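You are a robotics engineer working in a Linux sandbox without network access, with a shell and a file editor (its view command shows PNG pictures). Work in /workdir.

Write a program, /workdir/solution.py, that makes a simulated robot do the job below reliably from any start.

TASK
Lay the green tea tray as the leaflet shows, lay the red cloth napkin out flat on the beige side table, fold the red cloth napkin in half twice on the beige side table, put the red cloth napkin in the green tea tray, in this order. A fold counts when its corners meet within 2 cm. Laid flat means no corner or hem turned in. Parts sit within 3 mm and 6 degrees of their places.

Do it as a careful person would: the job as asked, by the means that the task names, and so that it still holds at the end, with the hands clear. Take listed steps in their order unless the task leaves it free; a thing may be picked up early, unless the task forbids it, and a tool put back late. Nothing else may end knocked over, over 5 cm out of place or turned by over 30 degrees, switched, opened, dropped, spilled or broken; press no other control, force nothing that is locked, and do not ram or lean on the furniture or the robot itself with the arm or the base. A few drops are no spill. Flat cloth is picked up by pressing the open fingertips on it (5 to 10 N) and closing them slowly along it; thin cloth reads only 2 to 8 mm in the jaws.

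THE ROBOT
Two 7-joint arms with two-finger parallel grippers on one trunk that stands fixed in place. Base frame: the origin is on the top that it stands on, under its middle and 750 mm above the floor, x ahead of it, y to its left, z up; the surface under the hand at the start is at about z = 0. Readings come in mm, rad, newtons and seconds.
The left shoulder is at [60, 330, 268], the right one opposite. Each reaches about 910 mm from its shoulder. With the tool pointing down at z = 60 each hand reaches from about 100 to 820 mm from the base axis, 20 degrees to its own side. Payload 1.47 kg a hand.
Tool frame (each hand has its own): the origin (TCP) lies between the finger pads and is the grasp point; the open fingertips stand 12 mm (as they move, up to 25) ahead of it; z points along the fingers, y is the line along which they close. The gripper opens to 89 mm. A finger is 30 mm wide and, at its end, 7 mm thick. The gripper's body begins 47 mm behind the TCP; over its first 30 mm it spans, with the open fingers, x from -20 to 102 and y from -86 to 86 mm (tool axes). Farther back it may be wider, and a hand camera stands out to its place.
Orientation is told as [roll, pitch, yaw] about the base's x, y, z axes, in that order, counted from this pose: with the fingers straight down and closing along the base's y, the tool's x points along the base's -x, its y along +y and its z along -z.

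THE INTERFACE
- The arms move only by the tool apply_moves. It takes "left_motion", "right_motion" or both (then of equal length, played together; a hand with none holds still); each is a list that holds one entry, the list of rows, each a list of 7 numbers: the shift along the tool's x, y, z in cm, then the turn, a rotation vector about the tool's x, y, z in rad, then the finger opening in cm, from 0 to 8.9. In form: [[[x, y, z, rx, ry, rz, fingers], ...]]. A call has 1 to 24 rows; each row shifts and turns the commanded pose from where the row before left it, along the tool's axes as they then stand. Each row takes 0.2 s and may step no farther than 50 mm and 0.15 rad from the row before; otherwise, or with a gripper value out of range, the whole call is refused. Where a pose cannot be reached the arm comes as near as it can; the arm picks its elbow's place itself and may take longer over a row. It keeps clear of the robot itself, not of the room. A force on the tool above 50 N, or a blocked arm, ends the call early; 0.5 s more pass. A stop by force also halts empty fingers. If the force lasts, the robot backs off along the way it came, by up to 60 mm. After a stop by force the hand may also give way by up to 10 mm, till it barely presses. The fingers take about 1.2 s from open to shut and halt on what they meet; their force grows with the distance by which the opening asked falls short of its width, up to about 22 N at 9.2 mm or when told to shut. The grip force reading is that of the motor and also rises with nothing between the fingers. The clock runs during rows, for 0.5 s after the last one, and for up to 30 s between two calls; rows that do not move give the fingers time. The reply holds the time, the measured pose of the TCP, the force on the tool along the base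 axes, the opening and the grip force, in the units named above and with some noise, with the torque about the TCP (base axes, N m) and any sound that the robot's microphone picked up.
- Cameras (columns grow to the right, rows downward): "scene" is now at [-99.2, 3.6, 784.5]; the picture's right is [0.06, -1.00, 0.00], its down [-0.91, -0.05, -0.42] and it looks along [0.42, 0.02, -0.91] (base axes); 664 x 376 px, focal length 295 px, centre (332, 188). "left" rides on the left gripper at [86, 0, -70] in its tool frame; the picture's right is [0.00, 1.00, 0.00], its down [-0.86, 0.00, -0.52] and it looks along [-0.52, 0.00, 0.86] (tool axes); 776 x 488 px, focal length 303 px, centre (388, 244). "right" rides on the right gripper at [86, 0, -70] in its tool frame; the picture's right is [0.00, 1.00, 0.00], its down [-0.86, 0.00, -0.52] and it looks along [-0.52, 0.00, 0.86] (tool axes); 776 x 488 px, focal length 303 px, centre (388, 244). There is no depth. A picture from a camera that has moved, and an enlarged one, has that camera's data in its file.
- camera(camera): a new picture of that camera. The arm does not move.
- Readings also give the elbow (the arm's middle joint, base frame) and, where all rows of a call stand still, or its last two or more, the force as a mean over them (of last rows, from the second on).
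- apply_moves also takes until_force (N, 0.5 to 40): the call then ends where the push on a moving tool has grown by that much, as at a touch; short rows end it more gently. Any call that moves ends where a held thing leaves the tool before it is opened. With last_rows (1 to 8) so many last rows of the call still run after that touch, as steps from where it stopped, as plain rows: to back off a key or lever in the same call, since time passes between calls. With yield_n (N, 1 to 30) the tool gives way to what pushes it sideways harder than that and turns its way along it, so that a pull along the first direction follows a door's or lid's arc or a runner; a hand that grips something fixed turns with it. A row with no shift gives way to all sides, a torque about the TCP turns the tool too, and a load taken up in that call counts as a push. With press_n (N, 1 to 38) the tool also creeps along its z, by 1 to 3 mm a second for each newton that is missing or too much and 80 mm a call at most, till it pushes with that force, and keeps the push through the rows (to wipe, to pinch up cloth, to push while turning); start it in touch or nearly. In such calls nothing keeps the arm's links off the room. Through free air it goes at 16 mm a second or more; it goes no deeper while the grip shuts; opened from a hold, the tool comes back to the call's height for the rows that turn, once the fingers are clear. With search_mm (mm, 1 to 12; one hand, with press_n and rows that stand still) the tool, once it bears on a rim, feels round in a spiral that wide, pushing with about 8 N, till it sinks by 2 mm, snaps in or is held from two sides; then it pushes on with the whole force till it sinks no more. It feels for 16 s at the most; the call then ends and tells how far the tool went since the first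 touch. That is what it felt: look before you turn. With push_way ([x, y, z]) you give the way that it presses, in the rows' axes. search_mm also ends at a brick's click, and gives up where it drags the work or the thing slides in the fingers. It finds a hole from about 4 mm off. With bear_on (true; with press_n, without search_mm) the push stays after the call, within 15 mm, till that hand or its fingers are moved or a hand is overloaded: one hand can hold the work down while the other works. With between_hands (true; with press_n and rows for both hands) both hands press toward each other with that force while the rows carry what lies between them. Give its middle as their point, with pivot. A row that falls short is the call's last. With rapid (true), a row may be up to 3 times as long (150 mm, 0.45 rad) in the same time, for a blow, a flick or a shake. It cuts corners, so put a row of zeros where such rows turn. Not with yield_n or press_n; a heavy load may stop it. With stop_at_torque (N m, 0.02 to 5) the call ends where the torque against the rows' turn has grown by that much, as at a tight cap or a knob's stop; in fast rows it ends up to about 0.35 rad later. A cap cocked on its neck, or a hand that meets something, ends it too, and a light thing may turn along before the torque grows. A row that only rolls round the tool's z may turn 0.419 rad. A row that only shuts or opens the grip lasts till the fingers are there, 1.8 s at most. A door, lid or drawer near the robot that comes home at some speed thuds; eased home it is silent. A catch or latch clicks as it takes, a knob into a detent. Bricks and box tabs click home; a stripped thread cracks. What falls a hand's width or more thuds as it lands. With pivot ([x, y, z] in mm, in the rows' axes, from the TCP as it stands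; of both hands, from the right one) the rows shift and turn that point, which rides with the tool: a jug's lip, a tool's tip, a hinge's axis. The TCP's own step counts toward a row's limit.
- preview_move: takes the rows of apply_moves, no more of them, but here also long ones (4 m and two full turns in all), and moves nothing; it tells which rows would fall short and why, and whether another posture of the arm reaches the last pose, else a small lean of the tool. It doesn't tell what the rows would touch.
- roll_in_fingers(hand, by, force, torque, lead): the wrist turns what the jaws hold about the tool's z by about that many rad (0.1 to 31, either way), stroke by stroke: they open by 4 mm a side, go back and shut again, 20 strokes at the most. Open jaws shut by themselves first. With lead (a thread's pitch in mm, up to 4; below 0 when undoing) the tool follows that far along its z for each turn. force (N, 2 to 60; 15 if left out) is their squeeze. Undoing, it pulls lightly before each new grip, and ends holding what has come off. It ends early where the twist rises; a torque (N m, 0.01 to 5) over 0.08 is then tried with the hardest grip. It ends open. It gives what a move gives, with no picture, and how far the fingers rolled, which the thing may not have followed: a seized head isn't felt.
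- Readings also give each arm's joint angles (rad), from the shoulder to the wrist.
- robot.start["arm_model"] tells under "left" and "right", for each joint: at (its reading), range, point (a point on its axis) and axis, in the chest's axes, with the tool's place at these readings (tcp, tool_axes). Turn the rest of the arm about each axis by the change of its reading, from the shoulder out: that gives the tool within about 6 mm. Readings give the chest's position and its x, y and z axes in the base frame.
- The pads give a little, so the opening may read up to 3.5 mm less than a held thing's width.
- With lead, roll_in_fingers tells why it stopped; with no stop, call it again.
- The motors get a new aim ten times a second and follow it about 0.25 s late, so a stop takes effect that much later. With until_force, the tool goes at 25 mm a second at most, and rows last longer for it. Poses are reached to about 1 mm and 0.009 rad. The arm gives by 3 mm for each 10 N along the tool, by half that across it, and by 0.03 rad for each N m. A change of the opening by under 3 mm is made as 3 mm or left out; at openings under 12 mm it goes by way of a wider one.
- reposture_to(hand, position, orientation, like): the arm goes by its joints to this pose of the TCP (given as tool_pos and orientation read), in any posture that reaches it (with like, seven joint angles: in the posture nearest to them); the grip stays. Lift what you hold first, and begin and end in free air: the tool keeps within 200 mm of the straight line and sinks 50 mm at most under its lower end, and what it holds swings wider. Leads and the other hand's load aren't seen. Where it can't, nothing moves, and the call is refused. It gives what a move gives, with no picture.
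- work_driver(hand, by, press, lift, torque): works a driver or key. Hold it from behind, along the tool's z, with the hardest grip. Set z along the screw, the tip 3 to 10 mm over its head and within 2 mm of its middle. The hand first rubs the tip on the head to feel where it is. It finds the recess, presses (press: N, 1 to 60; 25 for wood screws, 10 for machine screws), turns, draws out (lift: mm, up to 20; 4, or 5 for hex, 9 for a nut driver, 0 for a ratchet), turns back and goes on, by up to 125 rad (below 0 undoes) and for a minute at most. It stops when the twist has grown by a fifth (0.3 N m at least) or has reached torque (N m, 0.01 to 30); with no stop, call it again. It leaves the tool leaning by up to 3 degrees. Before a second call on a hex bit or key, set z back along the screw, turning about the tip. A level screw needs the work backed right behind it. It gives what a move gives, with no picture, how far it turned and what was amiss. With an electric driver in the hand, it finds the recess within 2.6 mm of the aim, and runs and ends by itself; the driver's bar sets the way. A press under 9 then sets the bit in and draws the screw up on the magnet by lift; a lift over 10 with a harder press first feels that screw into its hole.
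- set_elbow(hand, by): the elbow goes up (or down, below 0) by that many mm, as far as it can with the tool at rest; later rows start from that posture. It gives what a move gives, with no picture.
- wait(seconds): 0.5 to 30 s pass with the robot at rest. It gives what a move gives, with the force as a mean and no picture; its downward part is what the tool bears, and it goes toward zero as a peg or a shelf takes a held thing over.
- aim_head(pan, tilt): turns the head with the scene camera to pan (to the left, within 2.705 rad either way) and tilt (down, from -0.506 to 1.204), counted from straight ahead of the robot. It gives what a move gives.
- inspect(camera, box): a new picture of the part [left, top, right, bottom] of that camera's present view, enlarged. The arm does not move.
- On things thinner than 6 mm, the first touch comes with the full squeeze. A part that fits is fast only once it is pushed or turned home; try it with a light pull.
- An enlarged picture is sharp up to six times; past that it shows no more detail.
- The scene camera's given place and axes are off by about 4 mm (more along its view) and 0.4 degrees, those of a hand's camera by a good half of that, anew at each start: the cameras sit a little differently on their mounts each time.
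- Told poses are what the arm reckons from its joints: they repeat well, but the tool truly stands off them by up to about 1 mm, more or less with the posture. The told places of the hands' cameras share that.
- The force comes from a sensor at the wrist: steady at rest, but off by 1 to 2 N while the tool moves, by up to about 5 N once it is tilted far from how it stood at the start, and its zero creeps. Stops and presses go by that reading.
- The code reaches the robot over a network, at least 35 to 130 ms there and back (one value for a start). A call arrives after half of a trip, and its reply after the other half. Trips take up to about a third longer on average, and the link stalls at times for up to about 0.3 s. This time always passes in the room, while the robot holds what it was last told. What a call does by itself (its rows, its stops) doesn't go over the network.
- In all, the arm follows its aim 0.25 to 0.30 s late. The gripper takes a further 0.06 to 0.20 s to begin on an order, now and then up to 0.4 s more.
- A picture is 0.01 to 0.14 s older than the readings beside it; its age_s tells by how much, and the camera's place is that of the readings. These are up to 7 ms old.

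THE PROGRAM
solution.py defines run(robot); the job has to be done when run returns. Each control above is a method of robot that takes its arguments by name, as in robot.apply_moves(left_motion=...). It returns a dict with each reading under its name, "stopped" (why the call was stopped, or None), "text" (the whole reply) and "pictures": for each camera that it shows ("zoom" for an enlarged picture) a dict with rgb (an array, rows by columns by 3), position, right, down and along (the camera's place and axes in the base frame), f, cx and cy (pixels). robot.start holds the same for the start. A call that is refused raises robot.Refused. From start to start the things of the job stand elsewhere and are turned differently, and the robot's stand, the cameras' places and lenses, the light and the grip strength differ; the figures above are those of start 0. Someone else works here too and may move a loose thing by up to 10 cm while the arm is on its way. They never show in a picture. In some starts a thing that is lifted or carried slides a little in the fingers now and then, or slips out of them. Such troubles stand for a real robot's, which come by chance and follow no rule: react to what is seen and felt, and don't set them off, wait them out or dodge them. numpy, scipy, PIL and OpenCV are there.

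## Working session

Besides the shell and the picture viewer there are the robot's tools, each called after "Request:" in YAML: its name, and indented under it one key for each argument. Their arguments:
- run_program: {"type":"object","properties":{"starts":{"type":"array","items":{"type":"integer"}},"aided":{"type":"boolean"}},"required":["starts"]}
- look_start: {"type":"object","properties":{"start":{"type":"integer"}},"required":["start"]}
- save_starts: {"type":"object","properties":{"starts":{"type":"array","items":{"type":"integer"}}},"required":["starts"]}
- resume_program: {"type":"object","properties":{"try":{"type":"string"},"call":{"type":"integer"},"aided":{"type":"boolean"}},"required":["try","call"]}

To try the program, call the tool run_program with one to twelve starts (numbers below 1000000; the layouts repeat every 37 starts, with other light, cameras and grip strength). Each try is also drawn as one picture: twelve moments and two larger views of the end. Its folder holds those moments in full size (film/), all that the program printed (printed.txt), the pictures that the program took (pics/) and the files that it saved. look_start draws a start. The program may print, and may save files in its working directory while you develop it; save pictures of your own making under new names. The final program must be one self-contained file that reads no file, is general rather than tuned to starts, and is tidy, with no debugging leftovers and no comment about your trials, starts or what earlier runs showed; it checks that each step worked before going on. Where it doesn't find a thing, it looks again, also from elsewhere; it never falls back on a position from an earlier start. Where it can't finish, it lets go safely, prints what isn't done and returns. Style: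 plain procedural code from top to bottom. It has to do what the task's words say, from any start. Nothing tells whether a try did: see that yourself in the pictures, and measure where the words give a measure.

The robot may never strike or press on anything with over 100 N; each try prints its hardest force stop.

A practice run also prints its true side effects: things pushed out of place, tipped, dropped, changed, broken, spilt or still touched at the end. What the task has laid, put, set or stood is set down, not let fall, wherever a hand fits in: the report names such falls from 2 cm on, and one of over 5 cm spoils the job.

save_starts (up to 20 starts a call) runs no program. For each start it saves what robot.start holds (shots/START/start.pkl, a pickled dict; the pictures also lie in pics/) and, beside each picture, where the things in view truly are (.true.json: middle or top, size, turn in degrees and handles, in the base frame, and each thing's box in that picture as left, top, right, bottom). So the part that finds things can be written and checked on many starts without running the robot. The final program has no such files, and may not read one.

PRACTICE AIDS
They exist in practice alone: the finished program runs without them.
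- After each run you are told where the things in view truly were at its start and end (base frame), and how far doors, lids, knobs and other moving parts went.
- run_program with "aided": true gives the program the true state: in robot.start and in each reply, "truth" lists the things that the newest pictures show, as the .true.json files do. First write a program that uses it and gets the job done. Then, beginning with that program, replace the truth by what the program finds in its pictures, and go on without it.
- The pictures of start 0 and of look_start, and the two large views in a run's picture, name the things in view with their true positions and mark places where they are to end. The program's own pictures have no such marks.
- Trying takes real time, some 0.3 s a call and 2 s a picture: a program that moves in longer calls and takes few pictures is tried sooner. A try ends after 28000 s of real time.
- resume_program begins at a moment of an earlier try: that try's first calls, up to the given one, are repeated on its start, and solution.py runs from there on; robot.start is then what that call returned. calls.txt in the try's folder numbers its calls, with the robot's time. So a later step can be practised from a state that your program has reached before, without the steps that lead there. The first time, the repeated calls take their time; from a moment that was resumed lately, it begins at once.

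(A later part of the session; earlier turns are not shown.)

```bash
cd /workdir && cat src/fold.py src/napsee.py src/dev.py lib.py whole.py
```

```text
# ---------------------------------------------------------------- folding the napkin and putting it in the tray

def closer_stripe(hand, stripe, inset, yaw, gap):
    """Hover over the end of a stripe and find it again from there; None if it has gone."""
    shape = hover(hand, stripe[0] + inset * heading(stripe[1]), yaw, gap)
    return None if shape is None else find_stripe(shape, *stripe, 12.0, 0.12)


def fold_once(shape):
    """Pinch up both ends of the middle stripe, let the halves hang side by side and lay them down.

    Returns whether the napkin lay so that it could be tried.
    """
    middle, line, _, _ = box_of(shape)
    line = np.pi / 2 + wrap(4 * line) / 4
    sides, way, spots, holds = {"left": 1, "right": -1}, line - np.pi / 2, {}, {}
    stripes = {h: find_stripe(shape, middle + s * SIDE / 2 * heading(line), way - s * np.pi / 2) for h, s in sides.items()}
    if any(s is None for s in stripes.values()) or not both_fit(*(p + 13 * heading(w) for p, w in stripes.values())):
        return False
    lane = find_lane(sides, 146.0, FOLD, 0.0, (0, 0.15, 0.3), (SIDE / 2, SIDE), work_spot())
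    make_way(stripes["left"][0])
    for hand, side in sides.items():
        yaw = either_way(hand, stripes[hand][0], line, lane[1] - way, lane_ends(lane, side * 146.0))
        stripe = closer_stripe(hand, stripes[hand], 13.0, yaw, 38.0)
        if stripe is None:
            return True
        spots[hand], holds[hand] = stripe[0] + 13 * heading(stripe[1]) - 1.0 * heading(way), (side, yaw - way, 0.0)
    widths = pinch(spots, 38.0)
    for h in HANDS: keep(tag("fold1_" + h[0]), picture(h))
    if widths.min() < 1.35 or widths.max() > 6:
        unpinch(HANDS, 38.0)
        return True
    middle, way, half = held_line(sides, lane)
    if bear(holds, lifting(middle, way, half - 1, lane, half - 2)):
        half = stretch(320.0) / 2 - 3
        leaves("hang1", lane[1])
        if bear(holds, landing(lane, half)):
            leave(HANDS, lane[1])
            now["napkin"], now["folds"] = lane[0] - 75 * heading(lane[1]), [lane[1]]
            return True
    give_up_hold(HANDS)
    return True


def folded_once(shape):
    _, _, (length, breadth), full = box_of(shape)
    return len(now["folds"]) == 1 and 303 < length < 326 and 143 < breadth < 163 and full > 0.945


def pinch_both_layers(hand, xy, across, gap):
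    """Pinch the strip, again a little aside or wider where the ridge does not close up or has only one layer."""
    shifts = [0.0, -4.0, 4.0]
    for _ in range(3):
        held = pinch({hand: xy + shifts[0] * heading(across)}, gap)[0]
        if 2.15 < held < 6:
            return True
        unpinch([hand], gap, 0.0, 30.0)
        shifts, gap = (shifts[1:], gap) if held >= 6 else (shifts, gap + 8)
    return False


def fold_again(strip):
    """Pinch up the strip's middle, at its open edge and at its spine, and lay the halves down toward the tray.

    Returns whether the strip lay so that it could be tried.
    """
    middle, line, (_, breadth), _ = box_of(strip)
    way = wrap(2 * line + np.pi) / 2 - np.pi / 2
    inward, sides = way + np.pi / 2, {"left": 1, "right": -1}
    edge = find_stripe(strip, middle - breadth / 2 * heading(inward), inward)
    if edge is None or abs(inward) > 0.6 or min(slack(h, middle + s * 64 * heading(inward)) for h, s in sides.items()) < 0:
        return False
    lane = find_lane(sides, 63.0, FOLD, -np.pi / 2, (0, 0.15, 0.3), (SIDE / 2, SIDE / 2), (400.0, max(now["row"][1] + 380, 30.0)), (0.15, 0.1))
    take_turn("right")
    yaws = {h: unwrapped(h, middle, inward + (s + 1) * np.pi / 2) for h, s in sides.items()}
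    edge = closer_stripe("right", edge, 15.0, yaws["right"], 66.0)
    if edge is None or not pinch_both_layers("right", edge[0] + 15 * heading(edge[1]), way, 66.0):
        return True
    leaves("pinched", way)
    keep(tag("pinched_r"), picture("right"))
    open_end = fingertips("right")
    move({"right": [held_at(open_end, lean_to(way, 0.5))]})
    spine = open_end[:2] + max(breadth - 30, 122) * heading(edge[1])
    travel("left", at(spine - 110 * heading(way) + 25 * heading(inward), 140.0), yaws["left"], then=[{"p": at(spine, 27.0)}], grip=58.0)
    move({"left": [{"p": at(spine + 20 * heading(inward), 90.0)}, {"p": at(spine, 70.0)}]}, 12.0, until_force=6.0)
    keep(tag("spine_l"), picture("left"))
    holds = {h: (s, yaws[h] - way, -0.25 * s) for h, s in sides.items()}
    if pinch_both_layers("left", spine, way, 58.0):
        leaves("both", way)
        middle, way, half = held_line(sides, lane)
        if bear(holds, [(middle, way, half, 10.0)] + lifting(middle, way, half, lane, half)) and not leaves("hang2", lane[1]) and bear(holds, landing(lane, half)):
            leaves("laid2", lane[1])
            part_hands(lane[1])
            now["napkin"], now["folds"] = lane[0] - 75 * heading(lane[1]), [lane[1] + np.pi / 2, lane[1]]
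            return True
    glide({h: [{"p": at(position(h), min(position(h)[2], 60.0))}] for h in HANDS}, 25.0)
    part_hands(way)
    return True


def part_hands(way):
    """Let go with two hands that stand close together, and take them apart."""
    move({h: [{"grip": 22.0, "rows": 2}] for h in HANDS})
    move({h: [{"p": position(h) - 40 * attitude(h)[:, 2], "step": 12}, {"p": apart(h, 40.0) - 110 * attitude(h)[:, 2]}] for h in HANDS})
    go("left", p=position("left") + at(-150 * heading(way), 60), lean=(0.0, 0.0))


def folded_twice(shape):
    _, _, sides, full = box_of(shape)
    return len(now["folds"]) == 2 and 128 < sides[1] and sides[0] < 166 and full > 0.9


def front_of(shape):
    """The middle of the folded napkin's last fold, and the way that this side faces."""
    middle, line, _, _ = box_of(shape)
    way = now["folds"][1] + wrap(4 * (line - now["folds"][1])) / 4
    covered = read(shape, "patch", in_frame(middle, way, np.arange(0.0, 130.0, 0.5)[:, None], [-15, 0, 15]))
    return middle + 0.5 * covered.mean(1).sum() * heading(way), way


def take_ridge(spot):
    """Close the right hand on the ridge that the last fold has left standing, lower each time that it comes up empty."""
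    for height in (10.0, 5.0):
        move({"right": [{"p": at(spot, 70.0), "grip": 50.0}, {"p": at(spot, height + tips_ahead(20.0)), "step": 12}]})
        go("right", grip=14.0, rows=3)
        go("right", grip=6.0)
        go("right", grip=0.0)
        leaves("ridge", -np.pi / 2)
        if width("right") > 1.3:
            return True
    return False


def draw_into_tray(shape):
    """Take the napkin by the ridge of its last fold and draw it, low, over the tray's rim."""
    front, way = front_of(shape)
    take_turn("right")
    closer = hover("right", front - 8 * heading(way), way - np.pi / 2, 50.0)
    if closer is None or np.linalg.norm(front_of(closer)[0] - front) > 20:
        return
    spot = front - 8 * heading(way)
    into = now["row"][2] - np.pi / 2
    entry = in_frame(now["row"][:2], into, -TRAY[1] - 25, -140.0)
    pull = np.linalg.norm(entry - spot) / 3
    t = np.linspace(0, 1, 7)[1:, None]
    curve = (1 - t) ** 2 * ((1 + 2 * t) * spot + 3 * t * pull * heading(way)) + t ** 2 * ((3 - 2 * t) * entry - 3 * (1 - t) * pull * heading(into))
    ways = [np.arctan2(*(b - a)[::-1]) for a, b in zip([spot, *curve], [*curve[1:], entry + 30 * heading(into)])]
    frames = [(p, w, 0.0, 40.0) for p, w in zip(curve, ways)] + [(entry + d * heading(into), into, 0.0, z) for d, z in ((60, 40), (200, 26), (235, 22))]
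    holds = {"right": (0, unwrapped("right", spot, way - np.pi / 2) - way, 0.0)}
    if take_ridge(spot):
        bear(holds, frames, 15.0)
        turned = yaw_and_lean("right")[0] + np.pi / 2
        now["napkin"], now["folds"] = position("right")[:2] - 75 * heading(turned), [turned + np.pi / 2, turned]
    leave(["right"], into, 22.0, 0.0)


def in_tray(shape):
    return on_tray(shape["outline"], 2.0).all()


def do_napkin():
    """Look at the napkin and take the step that is due, until it lies folded in the tray."""
    now["napkin"] = np.mean(now["cloth"], 0) if now["cloth"] else work_spot()
    for hand in HANDS[::-1]:
        park(hand)
    call("aim_head", pan=0.0, tilt=1.1)
    now.update(leaflet=leaflet_corner(picture("scene")), cloth=[], folds=[], creases=[], held=[])
    note("leaflet", now["leaflet"], now["leaflet"] - now["row"][:2], truth("leaflet"))
    for _ in range(40):
        time_check()
        shape = view_napkin()
        if in_tray(shape):
            return folded_twice(shape)
        if folded_twice(shape):
            note("CARRY")
            draw_into_tray(shape)
        elif not ((folded_once(shape) and not note("FOLD2") and fold_again(shape)) or (lies_flat(shape) and not note("FOLD1") and fold_once(shape))):
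            unfold(shape)
    return False

# ---------------------------------------------------------------- seeing the napkin

def cloth_layers(pic, grid):
    """Redness, yellowness and sight of each cell of a level grid; what the dark fingers cover counts as unseen."""
    values, seen = sample(pic, grid, tints(pic))
    fingers = (values[..., 0] < 4.0) & (values[..., 1] < 0.3) & (values[..., 1] > -0.2)
    fingers = cv2.morphologyEx(fingers.astype(np.uint8), cv2.MORPH_OPEN, disc(4))
    return values[..., 1], values[..., 2], seen & ~cv2.dilate(fingers, disc(4)).astype(bool)


def shape_of(grid, red, yellow, seen):
    """The napkin on a grid: its patch, stripes, outline, middle and share of its full area. None if it is not there."""
    strong = seen & (red > 0.5)
    if strong.sum() * CELL ** 2 < 1500:
        return None
    patch = cv2.morphologyEx((seen & (red > 0.48 * np.percentile(red[strong], 70))).astype(np.uint8), cv2.MORPH_CLOSE, disc(4))
    patch = ndimage.binary_fill_holes(blobs(cv2.morphologyEx(patch, cv2.MORPH_OPEN, disc(1)))[0])
    plain, bright = np.percentile(yellow[patch], [40, 96])
    border = max(cv2.findContours(patch.astype(np.uint8), cv2.RETR_EXTERNAL, cv2.CHAIN_APPROX_NONE)[0], key=len)[:, 0, ::-1]
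    hidden = ~ndimage.binary_erosion(seen, disc(3))[tuple(border.T)]
    return {"origin": grid[0, 0, :2], "patch": patch.astype(np.float32), "stripes": np.clip((yellow - plain) / (bright - plain), 0, 1) * patch,
            "outline": grid[tuple(border.T)][:, :2], "hidden": hidden, "middle": grid[patch][:, :2].mean(0), "share": patch.sum() * (CELL / SIDE) ** 2}


def read(shape, layer, points):
    """A layer of a shape at points of the table."""
    cells = (np.asarray(points) - shape["origin"]) / CELL
    return ndimage.map_coordinates(shape[layer], np.moveaxis(cells, -1, 0), order=1)


def in_frame(origin, way, along, across):
    """Points given along a direction and to the left of it."""
    return origin + np.asarray(along, float)[..., None] * heading(way) + np.asarray(across, float)[..., None] * heading(way + np.pi / 2)


def squareness(shape, tip, way):
    """How much a tip looks like a corner that lies flat: a right angle with its two stripes at their distance (0 to 1)."""
    best, run, shifts = 0.0, np.arange(10.0, 62.0, 4.0), np.arange(-4.0, 4.1, 2.0)[:, None]
    for turn in (-0.12, -0.06, 0.0, 0.06, 0.12):
        edge = way + turn - np.pi / 4
        stripes = min(read(shape, "stripes", in_frame(tip, edge, *uv)).mean(-1).max() for uv in ((MARGIN + shifts, run), (run, MARGIN + shifts)))
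        inside, outside = (read(shape, "patch", [in_frame(tip, edge, run, d), in_frame(tip, edge, d, run)]).mean() for d in (5.0, -6.0))
        best = max(best, min(stripes / 0.6, 1.0) * inside * (1 - outside))
    return best


def tips_of(shape):
    """The outline's tips, each with its place, the way into the cloth, its angle and how much it is a flat corner."""
    outline, angles = shape["outline"], np.arange(72) * np.pi / 36
    spokes = heading(angles).T
    cover = np.mean([read(shape, "patch", outline[:, None] + r * spokes) for r in (14.0, 24.0, 34.0)], 0)
    opening = cover.mean(1) * 2 * np.pi
    tips = []
    for i in np.argsort(opening):
        if opening[i] < 2.35 and not shape["hidden"][i] and all(np.linalg.norm(outline[i] - t["p"]) > 40 for t in tips):
            way = np.arctan2(*(cover[i] @ spokes)[::-1])
            near = outline[np.linalg.norm(outline - outline[i], axis=1) < 6]
            p = near[np.argsort(near @ heading(way))[:3]].mean(0) - 2 * heading(way)
            tips.append({"p": p, "way": way, "angle": opening[i], "square": squareness(shape, p, way)})
    return tips


def find_stripe(shape, start, way, span=22.0, swing=0.3):
    """The stripe that runs into the cloth near a point of its rim: where it meets the rim, and its direction. Or None."""
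    shifts, run = np.arange(-span, span + 0.1, 0.5), np.arange(8.0, 80.0, 2.0)
    turns = np.arange(-swing, swing + 0.01, 0.02)
    score = np.array([read(shape, "stripes", in_frame(start, way + t, run, shifts[:, None])).mean(1) for t in turns])
    t, s = np.unravel_index(ndimage.gaussian_filter(score, (1, 2)).argmax(), score.shape)
    way, steps = way + turns[t], np.arange(-30.0, 30.0, 0.5)
    start = in_frame(start, way, 0.0, shifts[s])
    covered = read(shape, "patch", in_frame(start, way, steps[:, None], [-12, -8, 8, 12])).mean(1)
    if score[t, s] < 0.5 or covered[0] > 0.3 or covered[-1] < 0.7:
        return None
    return in_frame(start, way, 30.0 - 0.5 * covered.sum(), 0.0), way


def box_of(shape):
    """The rectangle that fits the outline: its middle, the direction of its long side, its sides and how full it is."""
    centre, sides, angle = cv2.minAreaRect(shape["outline"].astype(np.float32))
    way = np.radians(angle) + (np.pi / 2 if sides[1] > sides[0] else 0.0)
    return np.array(centre), way, np.array(sorted(sides)[::-1]), shape["share"] * SIDE ** 2 / np.prod(sides)


def weave_at(shape, p):
    """The direction of the stripes round a point, up to quarter turns."""
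    slopes = np.gradient(ndimage.gaussian_filter(read(shape, "stripes", mesh(p - 39, p + 39, CELL, 0.0)[..., :2]), 1.0))
    slope = slopes[0] + 1j * slopes[1]
    return np.angle(np.sum(slope ** 4 / (abs(slope) ** 2 + 1e-9))) / 4


def rim_of(shape):
    """The outline in steps of 3 mm: points, the ways into the cloth, and how far it strays from a straight line there."""
    closed = ndimage.gaussian_filter1d(shape["outline"], 2.0, axis=0, mode="wrap")
    run = np.r_[0, np.cumsum(np.linalg.norm(np.diff(closed, axis=0), axis=1))]
    points = np.column_stack([np.interp(np.arange(0, run[-1], 3.0), run, c) for c in closed.T])
    near = np.stack([np.roll(points, -k, 0) for k in range(-7, 8)], 1)
    ways = np.arctan2(*(near[:, -3:].mean(1) - near[:, :3].mean(1)).T[::-1]) + np.pi / 2
    if read(shape, "patch", points + 6 * heading(ways).T).mean() < 0.5:
        points, near, ways = points[::-1], near[::-1], ways[::-1] + np.pi
    return points, ways, np.ptp((near * heading(ways).T[:, None]).sum(-1), axis=1)


def hems_of(shape):
    """The stretches of the outline that are hems, known by the stripe that runs beside them; each as points and ways in."""
    points, ways, stray = rim_of(shape)
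    depths, along = np.arange(6.0, 62.0, 1.5), np.arange(-22.0, 23.0, 4.0)
    found = np.zeros(len(points), bool)
    for i in np.flatnonzero(stray < 5.0):
        lines = np.max([read(shape, "stripes", in_frame(points[i], ways[i], depths[:, None] + t * along, along)).mean(1) for t in (-0.08, 0, 0.08)], 0)
        found[i] = lines.max() > 0.5 and abs(depths[lines.argmax()] - MARGIN) < 7.5 and lines[depths < 33].max() < 0.45
    first = np.argmax(stray)
    points, ways, found = (np.roll(v, -first, 0) for v in (points, ways, found))
    hems = []
    for i in np.flatnonzero(found):
        if hems and i - hems[-1][-1] < 22 and abs(wrap(ways[i] - ways[hems[-1][-1]])) < 0.5:
            hems[-1].append(i)
        else:
            hems.append([i])
    return [{"points": points[h], "ways": ways[h]} for h in hems if len(h) > 4 and len(h) > 0.5 * (h[-1] - h[0])]

def truth(name):
    return [t for t in now["reply"].get("truth", []) if name in t["name"]]


def box3(c, r, z0, z1):
    return [[c[0] + a, c[1] + b, z] for a in (-r, r) for b in (-r, r) for z in (z0, z1)]


def say(tag, hand):
    r = now["reply"]
    print(tag, "t", r["clock"], hand[0], r[hand + "_tool_pos"], r[hand + "_orientation"], "F", r[hand + "_wrist_force"], "w", width(hand), r[hand + "_grip_force"], r["stopped"] or "")


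def nap(tag=""):
    t = truth("napkin")
    if not t:
        print(tag, "napkin not seen"); return None
    t = t[0]
    print(tag, "nap", np.array(t["own_corners"]).astype(int).tolist(), "top", t["top_z"], "open", t["lies_open"], {k: v for k, v in t.items() if k not in ("name", "centre", "corners", "top_z", "own_corners", "lies_open", "box")})
    return np.array(t["own_corners"])


def keep(name, pic, **more):
    import pickle
    pickle.dump(dict(pic=pic, truth=now["reply"].get("truth"), reply={k: v for k, v in now["reply"].items() if k != "pictures"}, **more), open(name + ".pkl", "wb"))
    return pic


def note(*a):
    np.set_printoptions(precision=2, suppress=True, linewidth=200)
    with open("log.txt", "a") as f:
        print(round(now["reply"]["clock"]), *[round(float(x), 2) if isinstance(x, (float, np.floating)) else x for x in a], file=f)


def check(kind, foot, extra):
    t = [t for t in now["reply"].get("truth", []) if t["name"].endswith(kind)]
    if t:
        t = min(t, key=lambda t: np.linalg.norm(np.array(t["centre"][:2]) - foot[:2]))
        note("  true", kind, foot, "err", foot[:2] - t["centre"][:2], t["foot_top_z"], "tilt", t["tilt"], extra)


def check_held(hand, kind, offset):
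    keep(f"held_{kind}_{round(now['reply']['clock'])}", picture(hand), offset=offset)
    check(kind, position(hand) + attitude(hand) @ offset, "held")


_call = call


def call(name, **args):
    r = _call(name, **args)
    if r.get("stopped") and "as much as was asked" not in r["stopped"]:
        note("STOP", name, r["stopped"])
    odd = [l for l in r["text"].split("\n") if not l.startswith(("clock", "left_", "right_", "chest", "head pan", "left joints", "right joints")) and not any(w in l for w in ("hardest press", "stops so far", "as much as was asked", "stopped in row"))]
    if odd and name not in ("camera", "inspect") and odd != now.get("odd"):
        note("TEXT", name, odd)
        now["odd"] = odd
    if "left_elbow" in r:
        import json
        with open("joints.txt", "a") as f:
            print(json.dumps([name, r["clock"]] + [r[h + k] for h in HANDS for k in ("_tool_pos", "_orientation", "_joint angles", "_elbow", "_wrist_force", "_gripper_width")]), file=f)
    return r


ARM = {'left': {'at': [0.4222, -0.42883, -0.11886, 2.28394, -0.05358, 1.28578, -2.81679], 'range': [[-3.05433, 3.05433], [-2.02458, 2.05949], [-3.05433, 3.05433], [-0.05236, 3.15905], [-3.05433, 3.05433], [-1.65806, 3.10669], [-3.05433, 3.05433]], 'point': [[60.0, 330.0, 0.0], [60.0, 330.0, 0.0], [-51.1, 379.9, 266.5], [-5.4, 366.2, 288.2], [327.6, 256.9, 265.6], [327.6, 256.9, 265.6], [399.4, 232.5, 168.5]], 'axis': [[0.0, 0.0, -1.0], [0.4098, 0.9122, 0.0], [0.3793, -0.1704, -0.9094], [0.3086, 0.9499, -0.0493], [-0.9079, 0.3096, 0.2827], [0.3233, 0.9463, 0.0021], [0.0008, -0.0025, 1.0]], 'slides': [False, False, False, False, False, False, False], 'tcp': [399.3, 232.9, 18.7], 'tool_axes': [[-1.0, 0.0044, 0.0008], [0.0044, 1.0, 0.0025], [-0.0008, 0.0025, -1.0]]}, 'right': {'at': [0.89658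, -0.35483, -0.25552, 2.15094, -0.08849, 1.33745, -2.46423], 'range': [[-3.05433, 3.05433], [-2.02458, 2.05949], [-3.05433, 3.05433], [-0.05236, 3.15905], [-3.05433, 3.05433], [-1.65806, 3.10669], [-3.05433, 3.05433]], 'point': [[60.0, -330.0, 0.0], [60.0, -330.0, 0.0], [-3.6, -409.5, 274.8], [36.5, -380.6, 292.4], [314.5, -166.0, 287.8], [314.5, -166.0, 287.8], [373.5, -118.4, 190.6]], 'axis': [[0.0, 0.0, 1.0], [-0.7812, 0.6243, 0.0], [-0.2169, -0.2714, 0.9377], [-0.6078, 0.7892, 0.0878], [0.7578, 0.6095, -0.2328], [-0.6264, 0.7795, 0.0019], [-0.0024, 0.0005, -1.0]], 'slides': [False, False, False, False, False, False, False], 'tcp': [373.1, -118.3, 40.8], 'tool_axes': [[-1.0, 0.0005, 0.0024], [0.0005, 1.0, 0.0005], [-0.0024, 0.0005, -1.0]]}}


def resume(robot, tray):
    now.update(robot=robot, reply=robot.start, arm=ARM, chest=np.array([0.0, 0.0, 268.0]))
    if "left_tool_pos" not in robot.start:
        call("wait", seconds=0.5)
    now["grip"] = {h: OPEN if width(h) > 85 else (0.0 if width(h) < 9 else width(h)) for h in HANDS}
    now["table"] = np.array([tray[0] - 415.0, tray[1] - 260]), np.array([tray[0] + 362.0, tray[1] + 915])
    now["row"] = np.array([tray[0] + 107.5, tray[1], 0.0])
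    now.update(leaflet=np.array([tray[0] + 197.0, tray[1] + (190 if tray[1] > -300 else 280)]), folds=[], creases=[], held=[])
    now["laid"] = [{"kind": k, "ring": r, "foot": seat(k, r), "off": np.zeros(2)} for k, r in SETTING]


def top_view(name, centre, half=300):
    pic = keep(name, zoom("scene", picture("scene"), box3(centre, half, 0, 20)))
    return nap(name)

def tag(name):
    return "%04d_%s" % (now["reply"]["clock"], name)


def state(name):
    t = truth("napkin")
    if t:
        t = t[0]
        c = np.array(t["own_corners"])
        d = lambda i, j: int(np.linalg.norm(c[i] - c[j]))
        note("  ==", name, "open", t["lies_open"], "top", t["top_z"], c.astype(int).tolist(), "sides", [d(0, 1), d(1, 2), d(2, 3), d(3, 0)], "diag", [d(0, 2), d(1, 3)])


def saw(pic, shape):
    keep(tag("view"), pic, shape={**shape, "patch": shape["patch"].astype(bool), "stripes": shape["stripes"].astype(np.float16)})
    state("view")
    note("  saw", round(shape["share"], 3), box_of(shape)[2], round(box_of(shape)[3], 3), len(now.get("folds", [])), [(t["p"].astype(int).tolist(), int(np.degrees(t["angle"])), round(float(t["square"]), 1)) for t in tips_of(shape)])


def film(name):
    keep(tag(name), picture("scene"))
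    state(name)


def leaves(name, way):
    keep(tag(name), picture("scene"))
    t = truth("napkin")
    if t:
        c = np.array(t[0]["own_corners"])
        d = c[:, :2] - fingertips("right")[:2]
        note("  ==", name, "along", (d @ heading(way)).round().astype(int), "across", (d @ heading(way + np.pi / 2)).round().astype(int), "z", c[:, 2].astype(int), "tips z", [round(fingertips(h)[2]) for h in HANDS], "w", [width(h) for h in HANDS])


T0 = time.time()


def time_check():
    if time.time() - T0 > LIMIT * 60:
        raise RuntimeError("time is up")
LIMIT = 42


def run(robot):
    begin(robot)
    try:
        lay_tray()
        note("TRAY DONE", round((time.time() - T0) / 60, 1))
        print("napkin", do_napkin())
    except Exception as e:
        import traceback
        print("FAILED", traceback.format_exc() if not isinstance(e, RuntimeError) else e)
    note("END", round((time.time() - T0) / 60, 1))
```

```bash
cd /workdir && cat exp_valley.py exp_carry.py
```

```text
LIMIT = 28


def shot(name, centre, hands=(), half=190):
    keep(tag(name), zoom("scene", picture("scene"), box3(centre, half, 0, 120)))
    state(name)
    for h in hands:
        keep(tag(name + "_" + h[0]), picture(h))


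def tilted(pad, way, angle, gap):
    """Stop for a hand whose wrist leans toward way, with the tip of the finger on that side at pad."""
    lean = lean_to(way, angle)
    turned = rot([*lean, 0.0])
    return {"p": pad + turned @ at(-gap / 2 * heading(way), tips_ahead(gap)), "lean": lean, "grip": gap}


def valley(strip, grip_v=0.0, top=120.0):
    middle, line, (length, breadth), _ = box_of(strip)
    along = np.pi / 2 + wrap(2 * (line - np.pi / 2)) / 2
    P = lambda u, v, z: at(in_frame(middle, along, u, -v), z)
    end, spine = length / 2 - 2, breadth / 2
    take_turn("right")
    a = P(end - 60, spine - 7, 0)
    travel("right", at(a, 120.0), along, then=[{"p": at(a, 27.0)}], grip=30.0)
    move({"right": [{"p": at(a, 50.0)}, {"p": at(a, tips_ahead(30.0) + 4.5), "step": 8}, {"grip": 14.0, "rows": 3}]})
    go("right", grip=6.0)
    go("right", grip=0.0)
    note("A", width("right"), now["reply"]["right_grip_force"])
    move({"right": [held_at(at(a, 20.0), (0.0, 0.0)), held_at(P(end - 60, spine - 17, 46), lean_to(along + np.pi, 0.4))]}, 12.0)
    tilt, gap = 0.75, 60.0
    v0 = spine - 58
    travel("left", P(end + 130, v0, 150.0), along + np.pi / 2, grip=gap)
    glide({"left": [tilted(P(end + 70, v0, 45), along, tilt, gap), tilted(P(end + 45, v0, 7), along, tilt, gap)]})
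    move({"left": [tilted(P(end - 14, v0, 7), along, tilt, gap)]}, 10.0)
    shot("under", middle, ["left"])
    move({"left": [tilted(P(end - 22, min(v0 - 15, grip_v + 15), 9), along, tilt, gap), tilted(P(end - 27, grip_v, 17), along, 0.95, 44.0)],
          "right": [{}, held_at(P(end - 60, spine - 12, 18), lean_to(along + np.pi, 0.3))]}, 7.0)
    shot("slid", middle, ["left"])
    move({"left": [dict(tilted(P(end - 29, grip_v, 19), along, 1.0, 14.0), rows=5)]})
    move({"left": [tilted(P(end - 29, grip_v, 19), along, 1.0, 6.0)]})
    go("left", grip=0.0)
    note("B", width("left"), now["reply"]["left_grip_force"])
    go("right", grip=20.0, rows=2)
    move({"right": [{"p": position("right") + [0, 0, 30], "step": 12}, {"p": position("right") + at(-100 * heading(along), 110)}]})
    park("right")
    shot("free", middle, ["left"])
    for k, (u, z, lean) in enumerate(((end - 45, 50, 0.7), (60, 95, 0.2), (0, top, -0.3), (-60, 85, -0.55), (-105, 40, -0.6), (-end + 26, 17, -0.6))):
        glide({"left": [tilted(P(u, grip_v, z), along, lean, 0.0)]}, 20.0)
        if k in (1, 2, 3, 5):
            shot("arc%d" % k, middle, ["left"] if k == 5 else [])
    go("left", grip=20.0, rows=2)
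    move({"left": [{"p": position("left") + at(-25 * heading(along), 35), "step": 8}, {"p": position("left") + at(-25 * heading(along), 110), "lean": lean_to(along, -0.2)}]})
    go("left", p=position("left") + [0, 60, 80], lean=(0.0, 0.0))


def run(robot):
    resume(robot, (372, -434))
    now["napkin"] = np.array([410.0, 10.0])
    valley(view_napkin(), -15.0 if robot.start["clock"] > 700 else -35.0) if "clock" in robot.start else valley(view_napkin(), -15.0 if now["reply"]["clock"] > 700 else -35.0)
    view_napkin()
LIMIT = 28


def shot(name, centre, hands=(), half=190):
    keep(tag(name), zoom("scene", picture("scene"), box3(centre, half, 0, 120)))
    state(name)
    for h in hands:
        keep(tag(name + "_" + h[0]), picture(h))


def tilted(pad, way, angle, gap):
    """Stop for a hand whose wrist leans toward way, with the tip of the finger on that side at pad."""
    lean = lean_to(way, angle)
    turned = rot([*lean, 0.0])
    return {"p": pad + turned @ at(-gap / 2 * heading(way), tips_ahead(gap)), "lean": lean, "grip": gap}



def side_of(shape, way):
    middle, line, _, _ = box_of(shape)
    way = way + wrap(4 * (line - way)) / 4
    covered = read(shape, "patch", in_frame(middle, way, np.arange(0.0, 130.0, 0.5)[:, None], [-15, 0, 15]))
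    return middle + 0.5 * covered.mean(1).sum() * heading(way), way


def carry_in(shape, way, inset=21.0):
    front, way = side_of(shape, way)
    take_turn("right")
    into = now["row"][2] - np.pi / 2
    final = in_frame(now["row"][:2], into, 72.0, -150.0)
    yaw = either_way("right", front, way - np.pi / 2, into - way, [final])
    hover("right", front, yaw, 38.0)
    inner = front - inset * heading(way)
    pin = lambda z, gap: tilted(at(inner, z), way + np.pi, -0.14, gap)
    move({"right": [pin(28.0, 38.0)]})
    move({"right": [pin(0.0, 38.0)]}, 3.0, until_force=2.5)
    note("touch", position("right") - pin(0.0, 38.0)["p"], force("right"))
    keep(tag("touch_r"), picture("right"))
    z = position("right")[2] - pin(0.0, 38.0)["p"][2]
    move({"right": [{"rows": 3}, dict(pin(z, 14.0), rows=8)]}, press_n=4.0)
    z = position("right")[2] - pin(0.0, 14.0)["p"][2]
    move({"right": [pin(z, 6.0)]}, press_n=4.0)
    go("right", grip=0.0)
    note("held", width("right"), now["reply"]["right_grip_force"], z)
    shot("held", shape["middle"], ["right"])
    spot = fingertips("right")[:2]
    pivot = spot - 100 * heading(way)
    ways = np.linspace(way, into, 2 + int(abs(into - way) / 0.3))
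    frames = [(pivot + 100 * heading(w), w, 0.0, 12.0) for w in ways]
    holds = {"right": (0, yaw - way, 0.0)}
    bear(holds, frames, 14.0)
    shot("turned", pivot)
    entry = in_frame(now["row"][:2], into, -TRAY[1] - 25, -150.0)
    bear(holds, [(entry - 25 * heading(into), into, 0.0, 35.0), (entry, into, 0.0, 42.0), (entry + 60 * heading(into), into, 0.0, 42.0)], 15.0)
    shot("rim", entry)
    bear(holds, [(final - 35 * heading(into), into, 0.0, 24.0), (final, into, 0.0, 12.0)], 15.0)
    shot("in", final)
    leave(["right"], into, 22.0, 5.0)
    now["napkin"] = final - 70 * heading(into)


def run(robot):
    resume(robot, (372, -434))
    now["napkin"] = np.array([410.0, -60.0])
    shape = view_napkin()
    carry_in(shape, 0.0 if now["reply"]["clock"] > 700 else np.pi / 2)
    view_napkin()
```

```bash
cd /workdir && cat src/tray.py
```

```text
# ---------------------------------------------------------------- the tea things

def find_table_and_tray():
    """Look round with the head; returns about where the tray is."""
    extents, tray = [], None
    for pan, tilt in ((0.0, 1.1), (0.35, 1.0), (-0.35, 1.0), (-0.6, 1.15)):
        call("aim_head", pan=pan, tilt=tilt)
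        table, spot = table_and_tray(picture("scene"))
        extents += list(table or [])
        tray = spot if tray is None else tray
        if extents and tray is not None and np.ptp(extents, axis=0)[1] > 750:
            break
    if not extents or tray is None:
        raise RuntimeError("the table and the tray were not found")
    now["table"] = np.min(extents, 0), np.max(extents, 0)
    return tray


def find_row(near):
    """Find the rings with the right hand's camera, and correct that camera by views from both ends of the row."""
    views, rows = [], []
    rise("right", 170.0)
    for yaw, shift, z in ((1.3, (-20, 0), 170), (-1.3, (-20, 0), 170), (-0.9, (-100, 40), 260), (0.9, (-100, -40), 260)):
        near = rows[0][:2] if rows else near
        spot = at(near + shift, z)
        travel("right", spot, easy_yaw("right", spot, yaw))
        pic = picture("right")
        row = find_rings(pic, near)
        if row is not None:
            views.append(remounted(pic, -now["mount"].get("right", np.zeros(6))))
            rows.append(row)
            now["row"] = row
        if len(views) >= 2:
            mount, row, misfit = calibrate(views, rows)
            note("calibrated", mount, row, misfit)
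            if misfit < 0.35:
                now["mount"]["right"], now["row"] = mount, row
                break
    if not rows:
        raise RuntimeError("the tray's rings were not found")


def on_tray(xy, margin=0.0):
    """Whether points lie within the tray's outline, widened by a margin."""
    x, y, way = now["row"]
    d = np.asarray(xy)[..., :2] - [x, y]
    return (abs(d @ heading(way) + RING_AHEAD) < TRAY[0] + margin) & (abs(d @ heading(way + np.pi / 2)) < TRAY[1] + margin)


def wanted(kind):
    return [k for k, _ in SETTING].count(kind) - [p["kind"] for p in now["laid"]].count(kind)


def notice(pic):
    """Bring the list of parts that are yet to be laid up to date; returns those seen in this picture."""
    lo, hi = now["table"]
    near = pic["position"][:2]
    span = 1.6 * pic["position"][2]
    lo, hi = np.maximum([60, lo[1]], near - span), np.minimum(hi, near + span)
    seen = [p for p in find_parts(pic, PARTS, lo, hi) if all(np.linalg.norm(p["foot"][:2] - q["foot"][:2]) > 50 for q in now["laid"])]
    seen = [p for p in seen if p["score"] > 0.6 and (p["foot"][0] < now["row"][0] + 50 or p["foot"][1] > now["row"][1] + 140)]
    for p in seen:
        if on_tray(p["foot"]):
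            p["foot"] = fit_rims(pic, PARTS[p["kind"]]["rims"], at(p["foot"], TRAY_FLOOR))[0]
    unseen = [p for p in now["parts"] if all(np.linalg.norm(p["foot"] - q["foot"]) > 40 for q in seen)]
    unseen.sort(key=lambda p: -np.linalg.norm(project(pic, p["foot"]) - [pic["cx"], pic["cy"] - 60]))
    now["parts"] = [p for kind in PARTS for p in [q for q in seen + unseen if q["kind"] == kind][:wanted(kind)]]
    grid = mesh(lo, hi, 12.0, 20.0)
    values, visible = sample(pic, grid, tints(pic))
    red = grid[visible & (values[..., 1] > 0.5)][:, :2]
    hidden = [xy for xy in now["cloth"] if not sample(pic, at(xy, 20.0)[None])[1][0]]
    now["cloth"] = hidden + list(red)
    return seen


def survey(kind=None):
    """Look over the table until the parts that are still wanted, or one of the given kind, are known."""
    hi, row = now["table"][1], now["row"]
    for hand, spot, wish in (("left", (hi[0] - 300, hi[1] - 210, 370), 0.0), ("left", (hi[0] - 300, hi[1] - 420, 370), 0.0),
                             ("left", (hi[0] - 330, hi[1] - 300, 370), -1.6), ("left", (hi[0] - 330, hi[1] - 300, 370), 1.6),
                             ("right", (row[0] - 110, row[1] + 250, 330), 1.2), ("right", (row[0] - 110, row[1], 300), 1.2)):
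        take_turn(hand)
        rise(hand, HOVER)
        travel(hand, np.array(spot), easy_yaw(hand, spot, wish), grip=OPEN)
        notice(picture(hand))
        kinds = [p["kind"] for p in now["parts"]]
        if kind in kinds or all(kinds.count(k) == wanted(k) for k in PARTS):
            return True
    return False


def holds(hand, kind):
    return abs(width(hand) - PARTS[kind]["width"]) < 5


def take(hand, kind, foot, yaw, gap, lift=22.0):
    """From above a part: go down round it, grip it and lift it a little. Returns where its foot is in the tool's axes."""
    shape = PARTS[kind]
    z = foot[2] + shape["tips"] + tips_ahead(shape["width"])
    move({hand: [{"p": at(foot, position(hand)[2]), "yaw": yaw, "grip": gap}, {"p": at(foot, foot[2] + shape["height"] + 32)}]})
    blocked = go(hand, p=at(foot, z), step=5, options={"until_force": 6.0})["stopped"]
    if not blocked:
        offset = attitude(hand).T @ (foot - position(hand))
        go(hand, grip=shape["width"] + 3.0)
        go(hand, grip=max(shape["width"] - 12.0, 0.0))
        if holds(hand, kind):
            go(hand, p=position(hand) + [0, 0, lift], step=12)
        if holds(hand, kind):
            return offset * [1, 0, 1]
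    note("take failed", blocked, width(hand))
    let_go(hand, gap)
    return None


def let_go(hand, gap):
    go(hand, grip=gap)
    p = position(hand)
    move({hand: [{"p": p + [0, 0, 20], "step": 10}, {"p": at(p, max(HOVER, p[2] + 60))}]})


def pick(hand, part):
    """Pick up a part after looking again from right above it. Returns its foot in the tool's axes, or None.

    Close to a wall the hand leans away from it, and only moves the part into the open.
    """
    kind, things = part["kind"], obstacles(but=part)
    gap = min(PARTS[kind]["width"] + 22.0, OPEN)
    grasp = part["foot"] + [0, 0, PARTS[kind]["tips"] + tips_ahead(gap)]
    take_turn(hand)
    tilt, yaw = 0.0, roomy_yaw(hand, grasp, gap, things)
    if room(grasp, yaw, gap, things[things[:, 3] > 500]) < 18:
        tilt, yaw = max((tilt, yaw), (0.3, roomy_yaw(hand, grasp, gap, things, 0.3)), key=lambda c: room(grasp, c[1], gap, things, c[0]) + 10 * c[0])
    rise(hand, HOVER)
    travel(hand, at(grasp, HOVER), yaw, then=[{"p": grasp}], lean=lean_to(yaw, -tilt), grip=OPEN)
    seen = [p for p in notice(picture(hand)) if p["kind"] == kind and np.linalg.norm(p["foot"] - part["foot"]) < 15]
    now["parts"] = [p for p in now["parts"] if p is not part and not any(p is q for q in seen)]
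    if not seen:
        return None
    check(kind, seen[0]["foot"], (tilt, room(at(seen[0]["foot"], grasp[2]), yaw, gap, obstacles(), tilt)))
    offset = take(hand, kind, seen[0]["foot"], yaw, gap)
    if offset is None:
        notice(picture(hand))
    elif tilt:
        return move_off_wall(hand, kind, offset, gap)
    return offset


def move_off_wall(hand, kind, offset, gap):
    """Stand a held part down again a little way from the wall, without turning the hand."""
    foot, yaw, things = at(position(hand) + attitude(hand) @ offset, 0.0), yaw_and_lean(hand)[0], obstacles()
    grasp = position(hand) - [0, 0, 22]

    def merit(shift):
        free = min(room(grasp + k * shift, yaw, gap, things[things[:, 3] < 500], 0.3) for k in (0.5, 1.0))
        alone = (np.linalg.norm(things[:, :2] - (foot + shift)[:2], axis=1) - things[:, 2]).min()
        return min(free, 12) + min(alone, 55) + min(*(now["table"][1] - (foot + shift)[:2]), 110) - 0.05 * np.linalg.norm(shift)

    shift = max((s for s in mesh((-100, -90), (1, 91), 10.0, 0.0).reshape(-1, 3) if turnable(hand, grasp + s, yaw, 0.25)), key=merit)
    go(hand, p=position(hand) + shift, step=20)
    if holds(hand, kind) and set_down(hand, kind, offset, foot + shift) is not None:
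        now["parts"].append({"kind": kind, "foot": foot + shift, "score": 1.0})
        return let_go(hand, gap)
    look_for_lost(hand)


def carry(hand, kind, offset, xy, yaw, height):
    """Carry a part to a point, no higher than the things along the way ask for. Returns whether it is still held."""
    here, things = position(hand), obstacles()
    things = things[things[:, 3] < 100]
    line = np.vstack([np.linspace(a, b, 20) for a, b in pairs([s[:2] for s in plan(hand, route(hand, at(xy, here[2]), yaw))])])
    near = np.linalg.norm(things[:, None, :2] - line, axis=-1).min(1) - things[:, 2]
    under = max(np.max(things[near < 75, 3], initial=0.0), np.max(things[near < 140, 3], initial=0.0) - offset[2] - 42)
    z = max(under + 18, height) + offset[2]
    go(hand, p=at(here, z), step=25)
    if holds(hand, kind):
        travel(hand, at(xy, z), yaw)
    return holds(hand, kind)


def set_down(hand, kind, offset, foot):
    """Lower a held part until it stands at foot. Returns how far above that it met something (None: it is gone)."""
    p = foot - attitude(hand) @ offset
    go(hand, p=p + [0, 0, 4], step=4, options={"until_force": 4.0})
    if not now["reply"]["stopped"]:
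        go(hand, p=p - [0, 0, 6], step=1.0, options={"until_force": 3.0})
    return position(hand)[2] - p[2] if holds(hand, kind) else None


def look_for_lost(hand):
    """After a part has left the fingers: look at where it was."""
    note("LOST", position(hand))
    go(hand, p=at(position(hand), HOVER + 60), grip=OPEN)
    notice(keep("lost%d" % now["reply"]["clock"], picture(hand)))


def stand_aside(hand, kind, offset):
    """Stand a held part on a free spot that both hands reach."""
    things, row = obstacles(), now["row"]
    best = np.array([390.0, max(row[1] + 280, -60.0)])
    spots = mesh(best - [90, 50], best + [110, 130], 20.0, 0.0).reshape(-1, 3)
    spots = [s for s in spots if max(reach(h, s) for h in HANDS) < REACH - 30]
    spot = max(spots, key=lambda s: min((np.linalg.norm(things[:, :2] - s[:2], axis=1) - things[:, 2]).min(), 140) - 0.05 * np.linalg.norm(s[:2] - best))
    yaw = roomy_yaw(hand, at(spot, offset[2]), OPEN, things)
    if carry(hand, kind, offset, spot[:2], yaw, 22.0 if hand == "left" else 38.0):
        go(hand, p=at(spot, offset[2] + 18), step=20)
        if set_down(hand, kind, offset, spot) is not None:
            now["parts"].append({"kind": kind, "foot": spot, "score": 1.0})
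            return let_go(hand, min(PARTS[kind]["width"] + 22.0, OPEN))
    look_for_lost(hand)


def fetch(kind):
    """Get a part of this kind into the right hand; returns its foot in the tool's axes."""
    for _ in range(10):
        part = min((p for p in now["parts"] if p["kind"] == kind), key=lambda p: reach("right", p["foot"]), default=None)
        if part is None:
            if not survey(kind):
                raise RuntimeError(f"no upright {kind} was found")
            continue
        hand = "right" if part["foot"][1] < now["row"][1] + 470 and reach("right", part["foot"]) < REACH else "left"
        offset = pick(hand, part)
        if offset is not None and hand == "right":
            return offset
        if offset is not None:
            stand_aside("left", kind, offset)
    raise RuntimeError(f"the {kind} could not be picked up")


def ring_yaw(ring):
    """The fingers close across the row, and the camera is on the side away from the pot."""
    return now["row"][2] + (np.pi / 2 if ring == 0 else -np.pi / 2)


def seat(kind, ring):
    """Where a part's foot belongs: on its ring, or between that and the middle of the part under it."""
    under = [p["off"] for p in now["laid"] if p["ring"] == ring and p["kind"] == PARTS[kind].get("on")]
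    return ring_feet(now["row"])[ring] + at(0.7 * under[0] if under else (0, 0), PARTS[kind]["seat"])


def seat_held(kind, foot, offset):
    """From above its place, set the right hand's part down there; if it does not go home, stand it aside."""
    top = foot - attitude("right") @ offset + [0, 0, PARTS[kind]["sink"] + 5]
    move({"right": [{"p": at(top, position("right")[2]), "step": 30}, {"p": top, "step": 15}]})
    high = set_down("right", kind, offset, foot) if holds("right", kind) else None
    note("set down", kind, high, force("right"))
    if high is None:
        look_for_lost("right")
    elif high > (2.2 if "on" in PARTS[kind] else 9.0):
        go("right", p=top + [0, 0, 10], step=10)
        stand_aside("right", kind, offset + [0, 0, 2])
    else:
        let_go("right", PARTS[kind]["width"] + 7.0)
        return True
    return False


def place(kind, ring, offset):
    """Carry the right hand's part to its place, if the tray still lies as it did. Returns whether it was let go there."""
    front = ring_feet(now["row"])[ring][:2] - 100 * heading(now["row"][2])
    if not carry("right", kind, offset, front, ring_yaw(ring), 40.0):
        look_for_lost("right")
        return False
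    pic = picture("right")
    fits = [(*fit_rims(pic, RING, foot), foot) for foot in ring_feet(now["row"])]
    note("front", [(seen[:2] - foot[:2], round(share, 2)) for seen, share, foot in fits])
    if not any(share > 0.35 and np.linalg.norm(seen - foot) < 3 for seen, share, foot in fits):
        stand_aside("right", kind, offset)
        look_at_tray_again()
        return False
    rise("right", seat(kind, ring)[2] + PARTS[kind]["sink"] + 15 + offset[2])
    return seat_held(kind, seat(kind, ring), offset)


def look_at_tray_again():
    park("right")
    find_row(find_table_and_tray() + RING_AHEAD * heading(0.0))
    for part in now["laid"]:
        part["foot"] = at(ring_feet(now["row"])[part["ring"]], part["foot"][2])


def sight(kind, ring):
    """From above a ring: the foot of the part on it, and how far that is off the ring's middle; None if it is not there."""
    for _ in range(2):
        foot, yaw = seat(kind, ring), ring_yaw(ring)
        travel("right", at(foot - 45 * tool(yaw)[:, 0], HOVER + 15), yaw)
        pic = keep("sight%d" % now["reply"]["clock"], picture("right"))
        middle, share = fit_rims(pic, RING, ring_feet(now["row"])[ring])
        if share > 0.3:
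            seen = find_near(pic, kind, foot, 22.0)
            note("sight", kind, (middle - ring_feet(now["row"])[ring])[:2], share, seen if seen is None else (seen - middle)[:2])
            check(kind, ring_feet(now["row"])[ring], "vs ring")
            now["row"][:2] += (middle - ring_feet(now["row"])[ring])[:2]
            return None if seen is None else (seen, (seen - middle)[:2])
        look_at_tray_again()
    return None


def true_up(kind, ring):
    """Measure a part against its ring, and take and set it again while it is off. Returns how far off it stays."""
    for allowed in (1.6, 1.8, 2.1, 2.6):
        seen = sight(kind, ring)
        if seen is None:
            notice(picture("right"))
            return None
        foot, off = seen
        if np.linalg.norm(off) < allowed:
            return off
        offset = take("right", kind, foot, ring_yaw(ring), PARTS[kind]["width"] + 9.0, PARTS[kind]["sink"] + 5)
        if offset is not None and not seat_held(kind, seat(kind, ring), offset):
            return None
    raise RuntimeError(f"the {kind} does not sit on its place")


def lay(kind, ring):
    for _ in range(6):
        off = true_up(kind, ring) if place(kind, ring, fetch(kind)) else None
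        if off is not None:
            return now["laid"].append({"kind": kind, "ring": ring, "foot": seat(kind, ring), "off": off})
    raise RuntimeError(f"the {kind} could not be set on its place")


def lay_tray():
    for hand in HANDS:
        straighten(hand)
    find_row(find_table_and_tray() + RING_AHEAD * heading(0.0))
    survey()
    for kind, ring in SETTING:
        lay(kind, ring)
```

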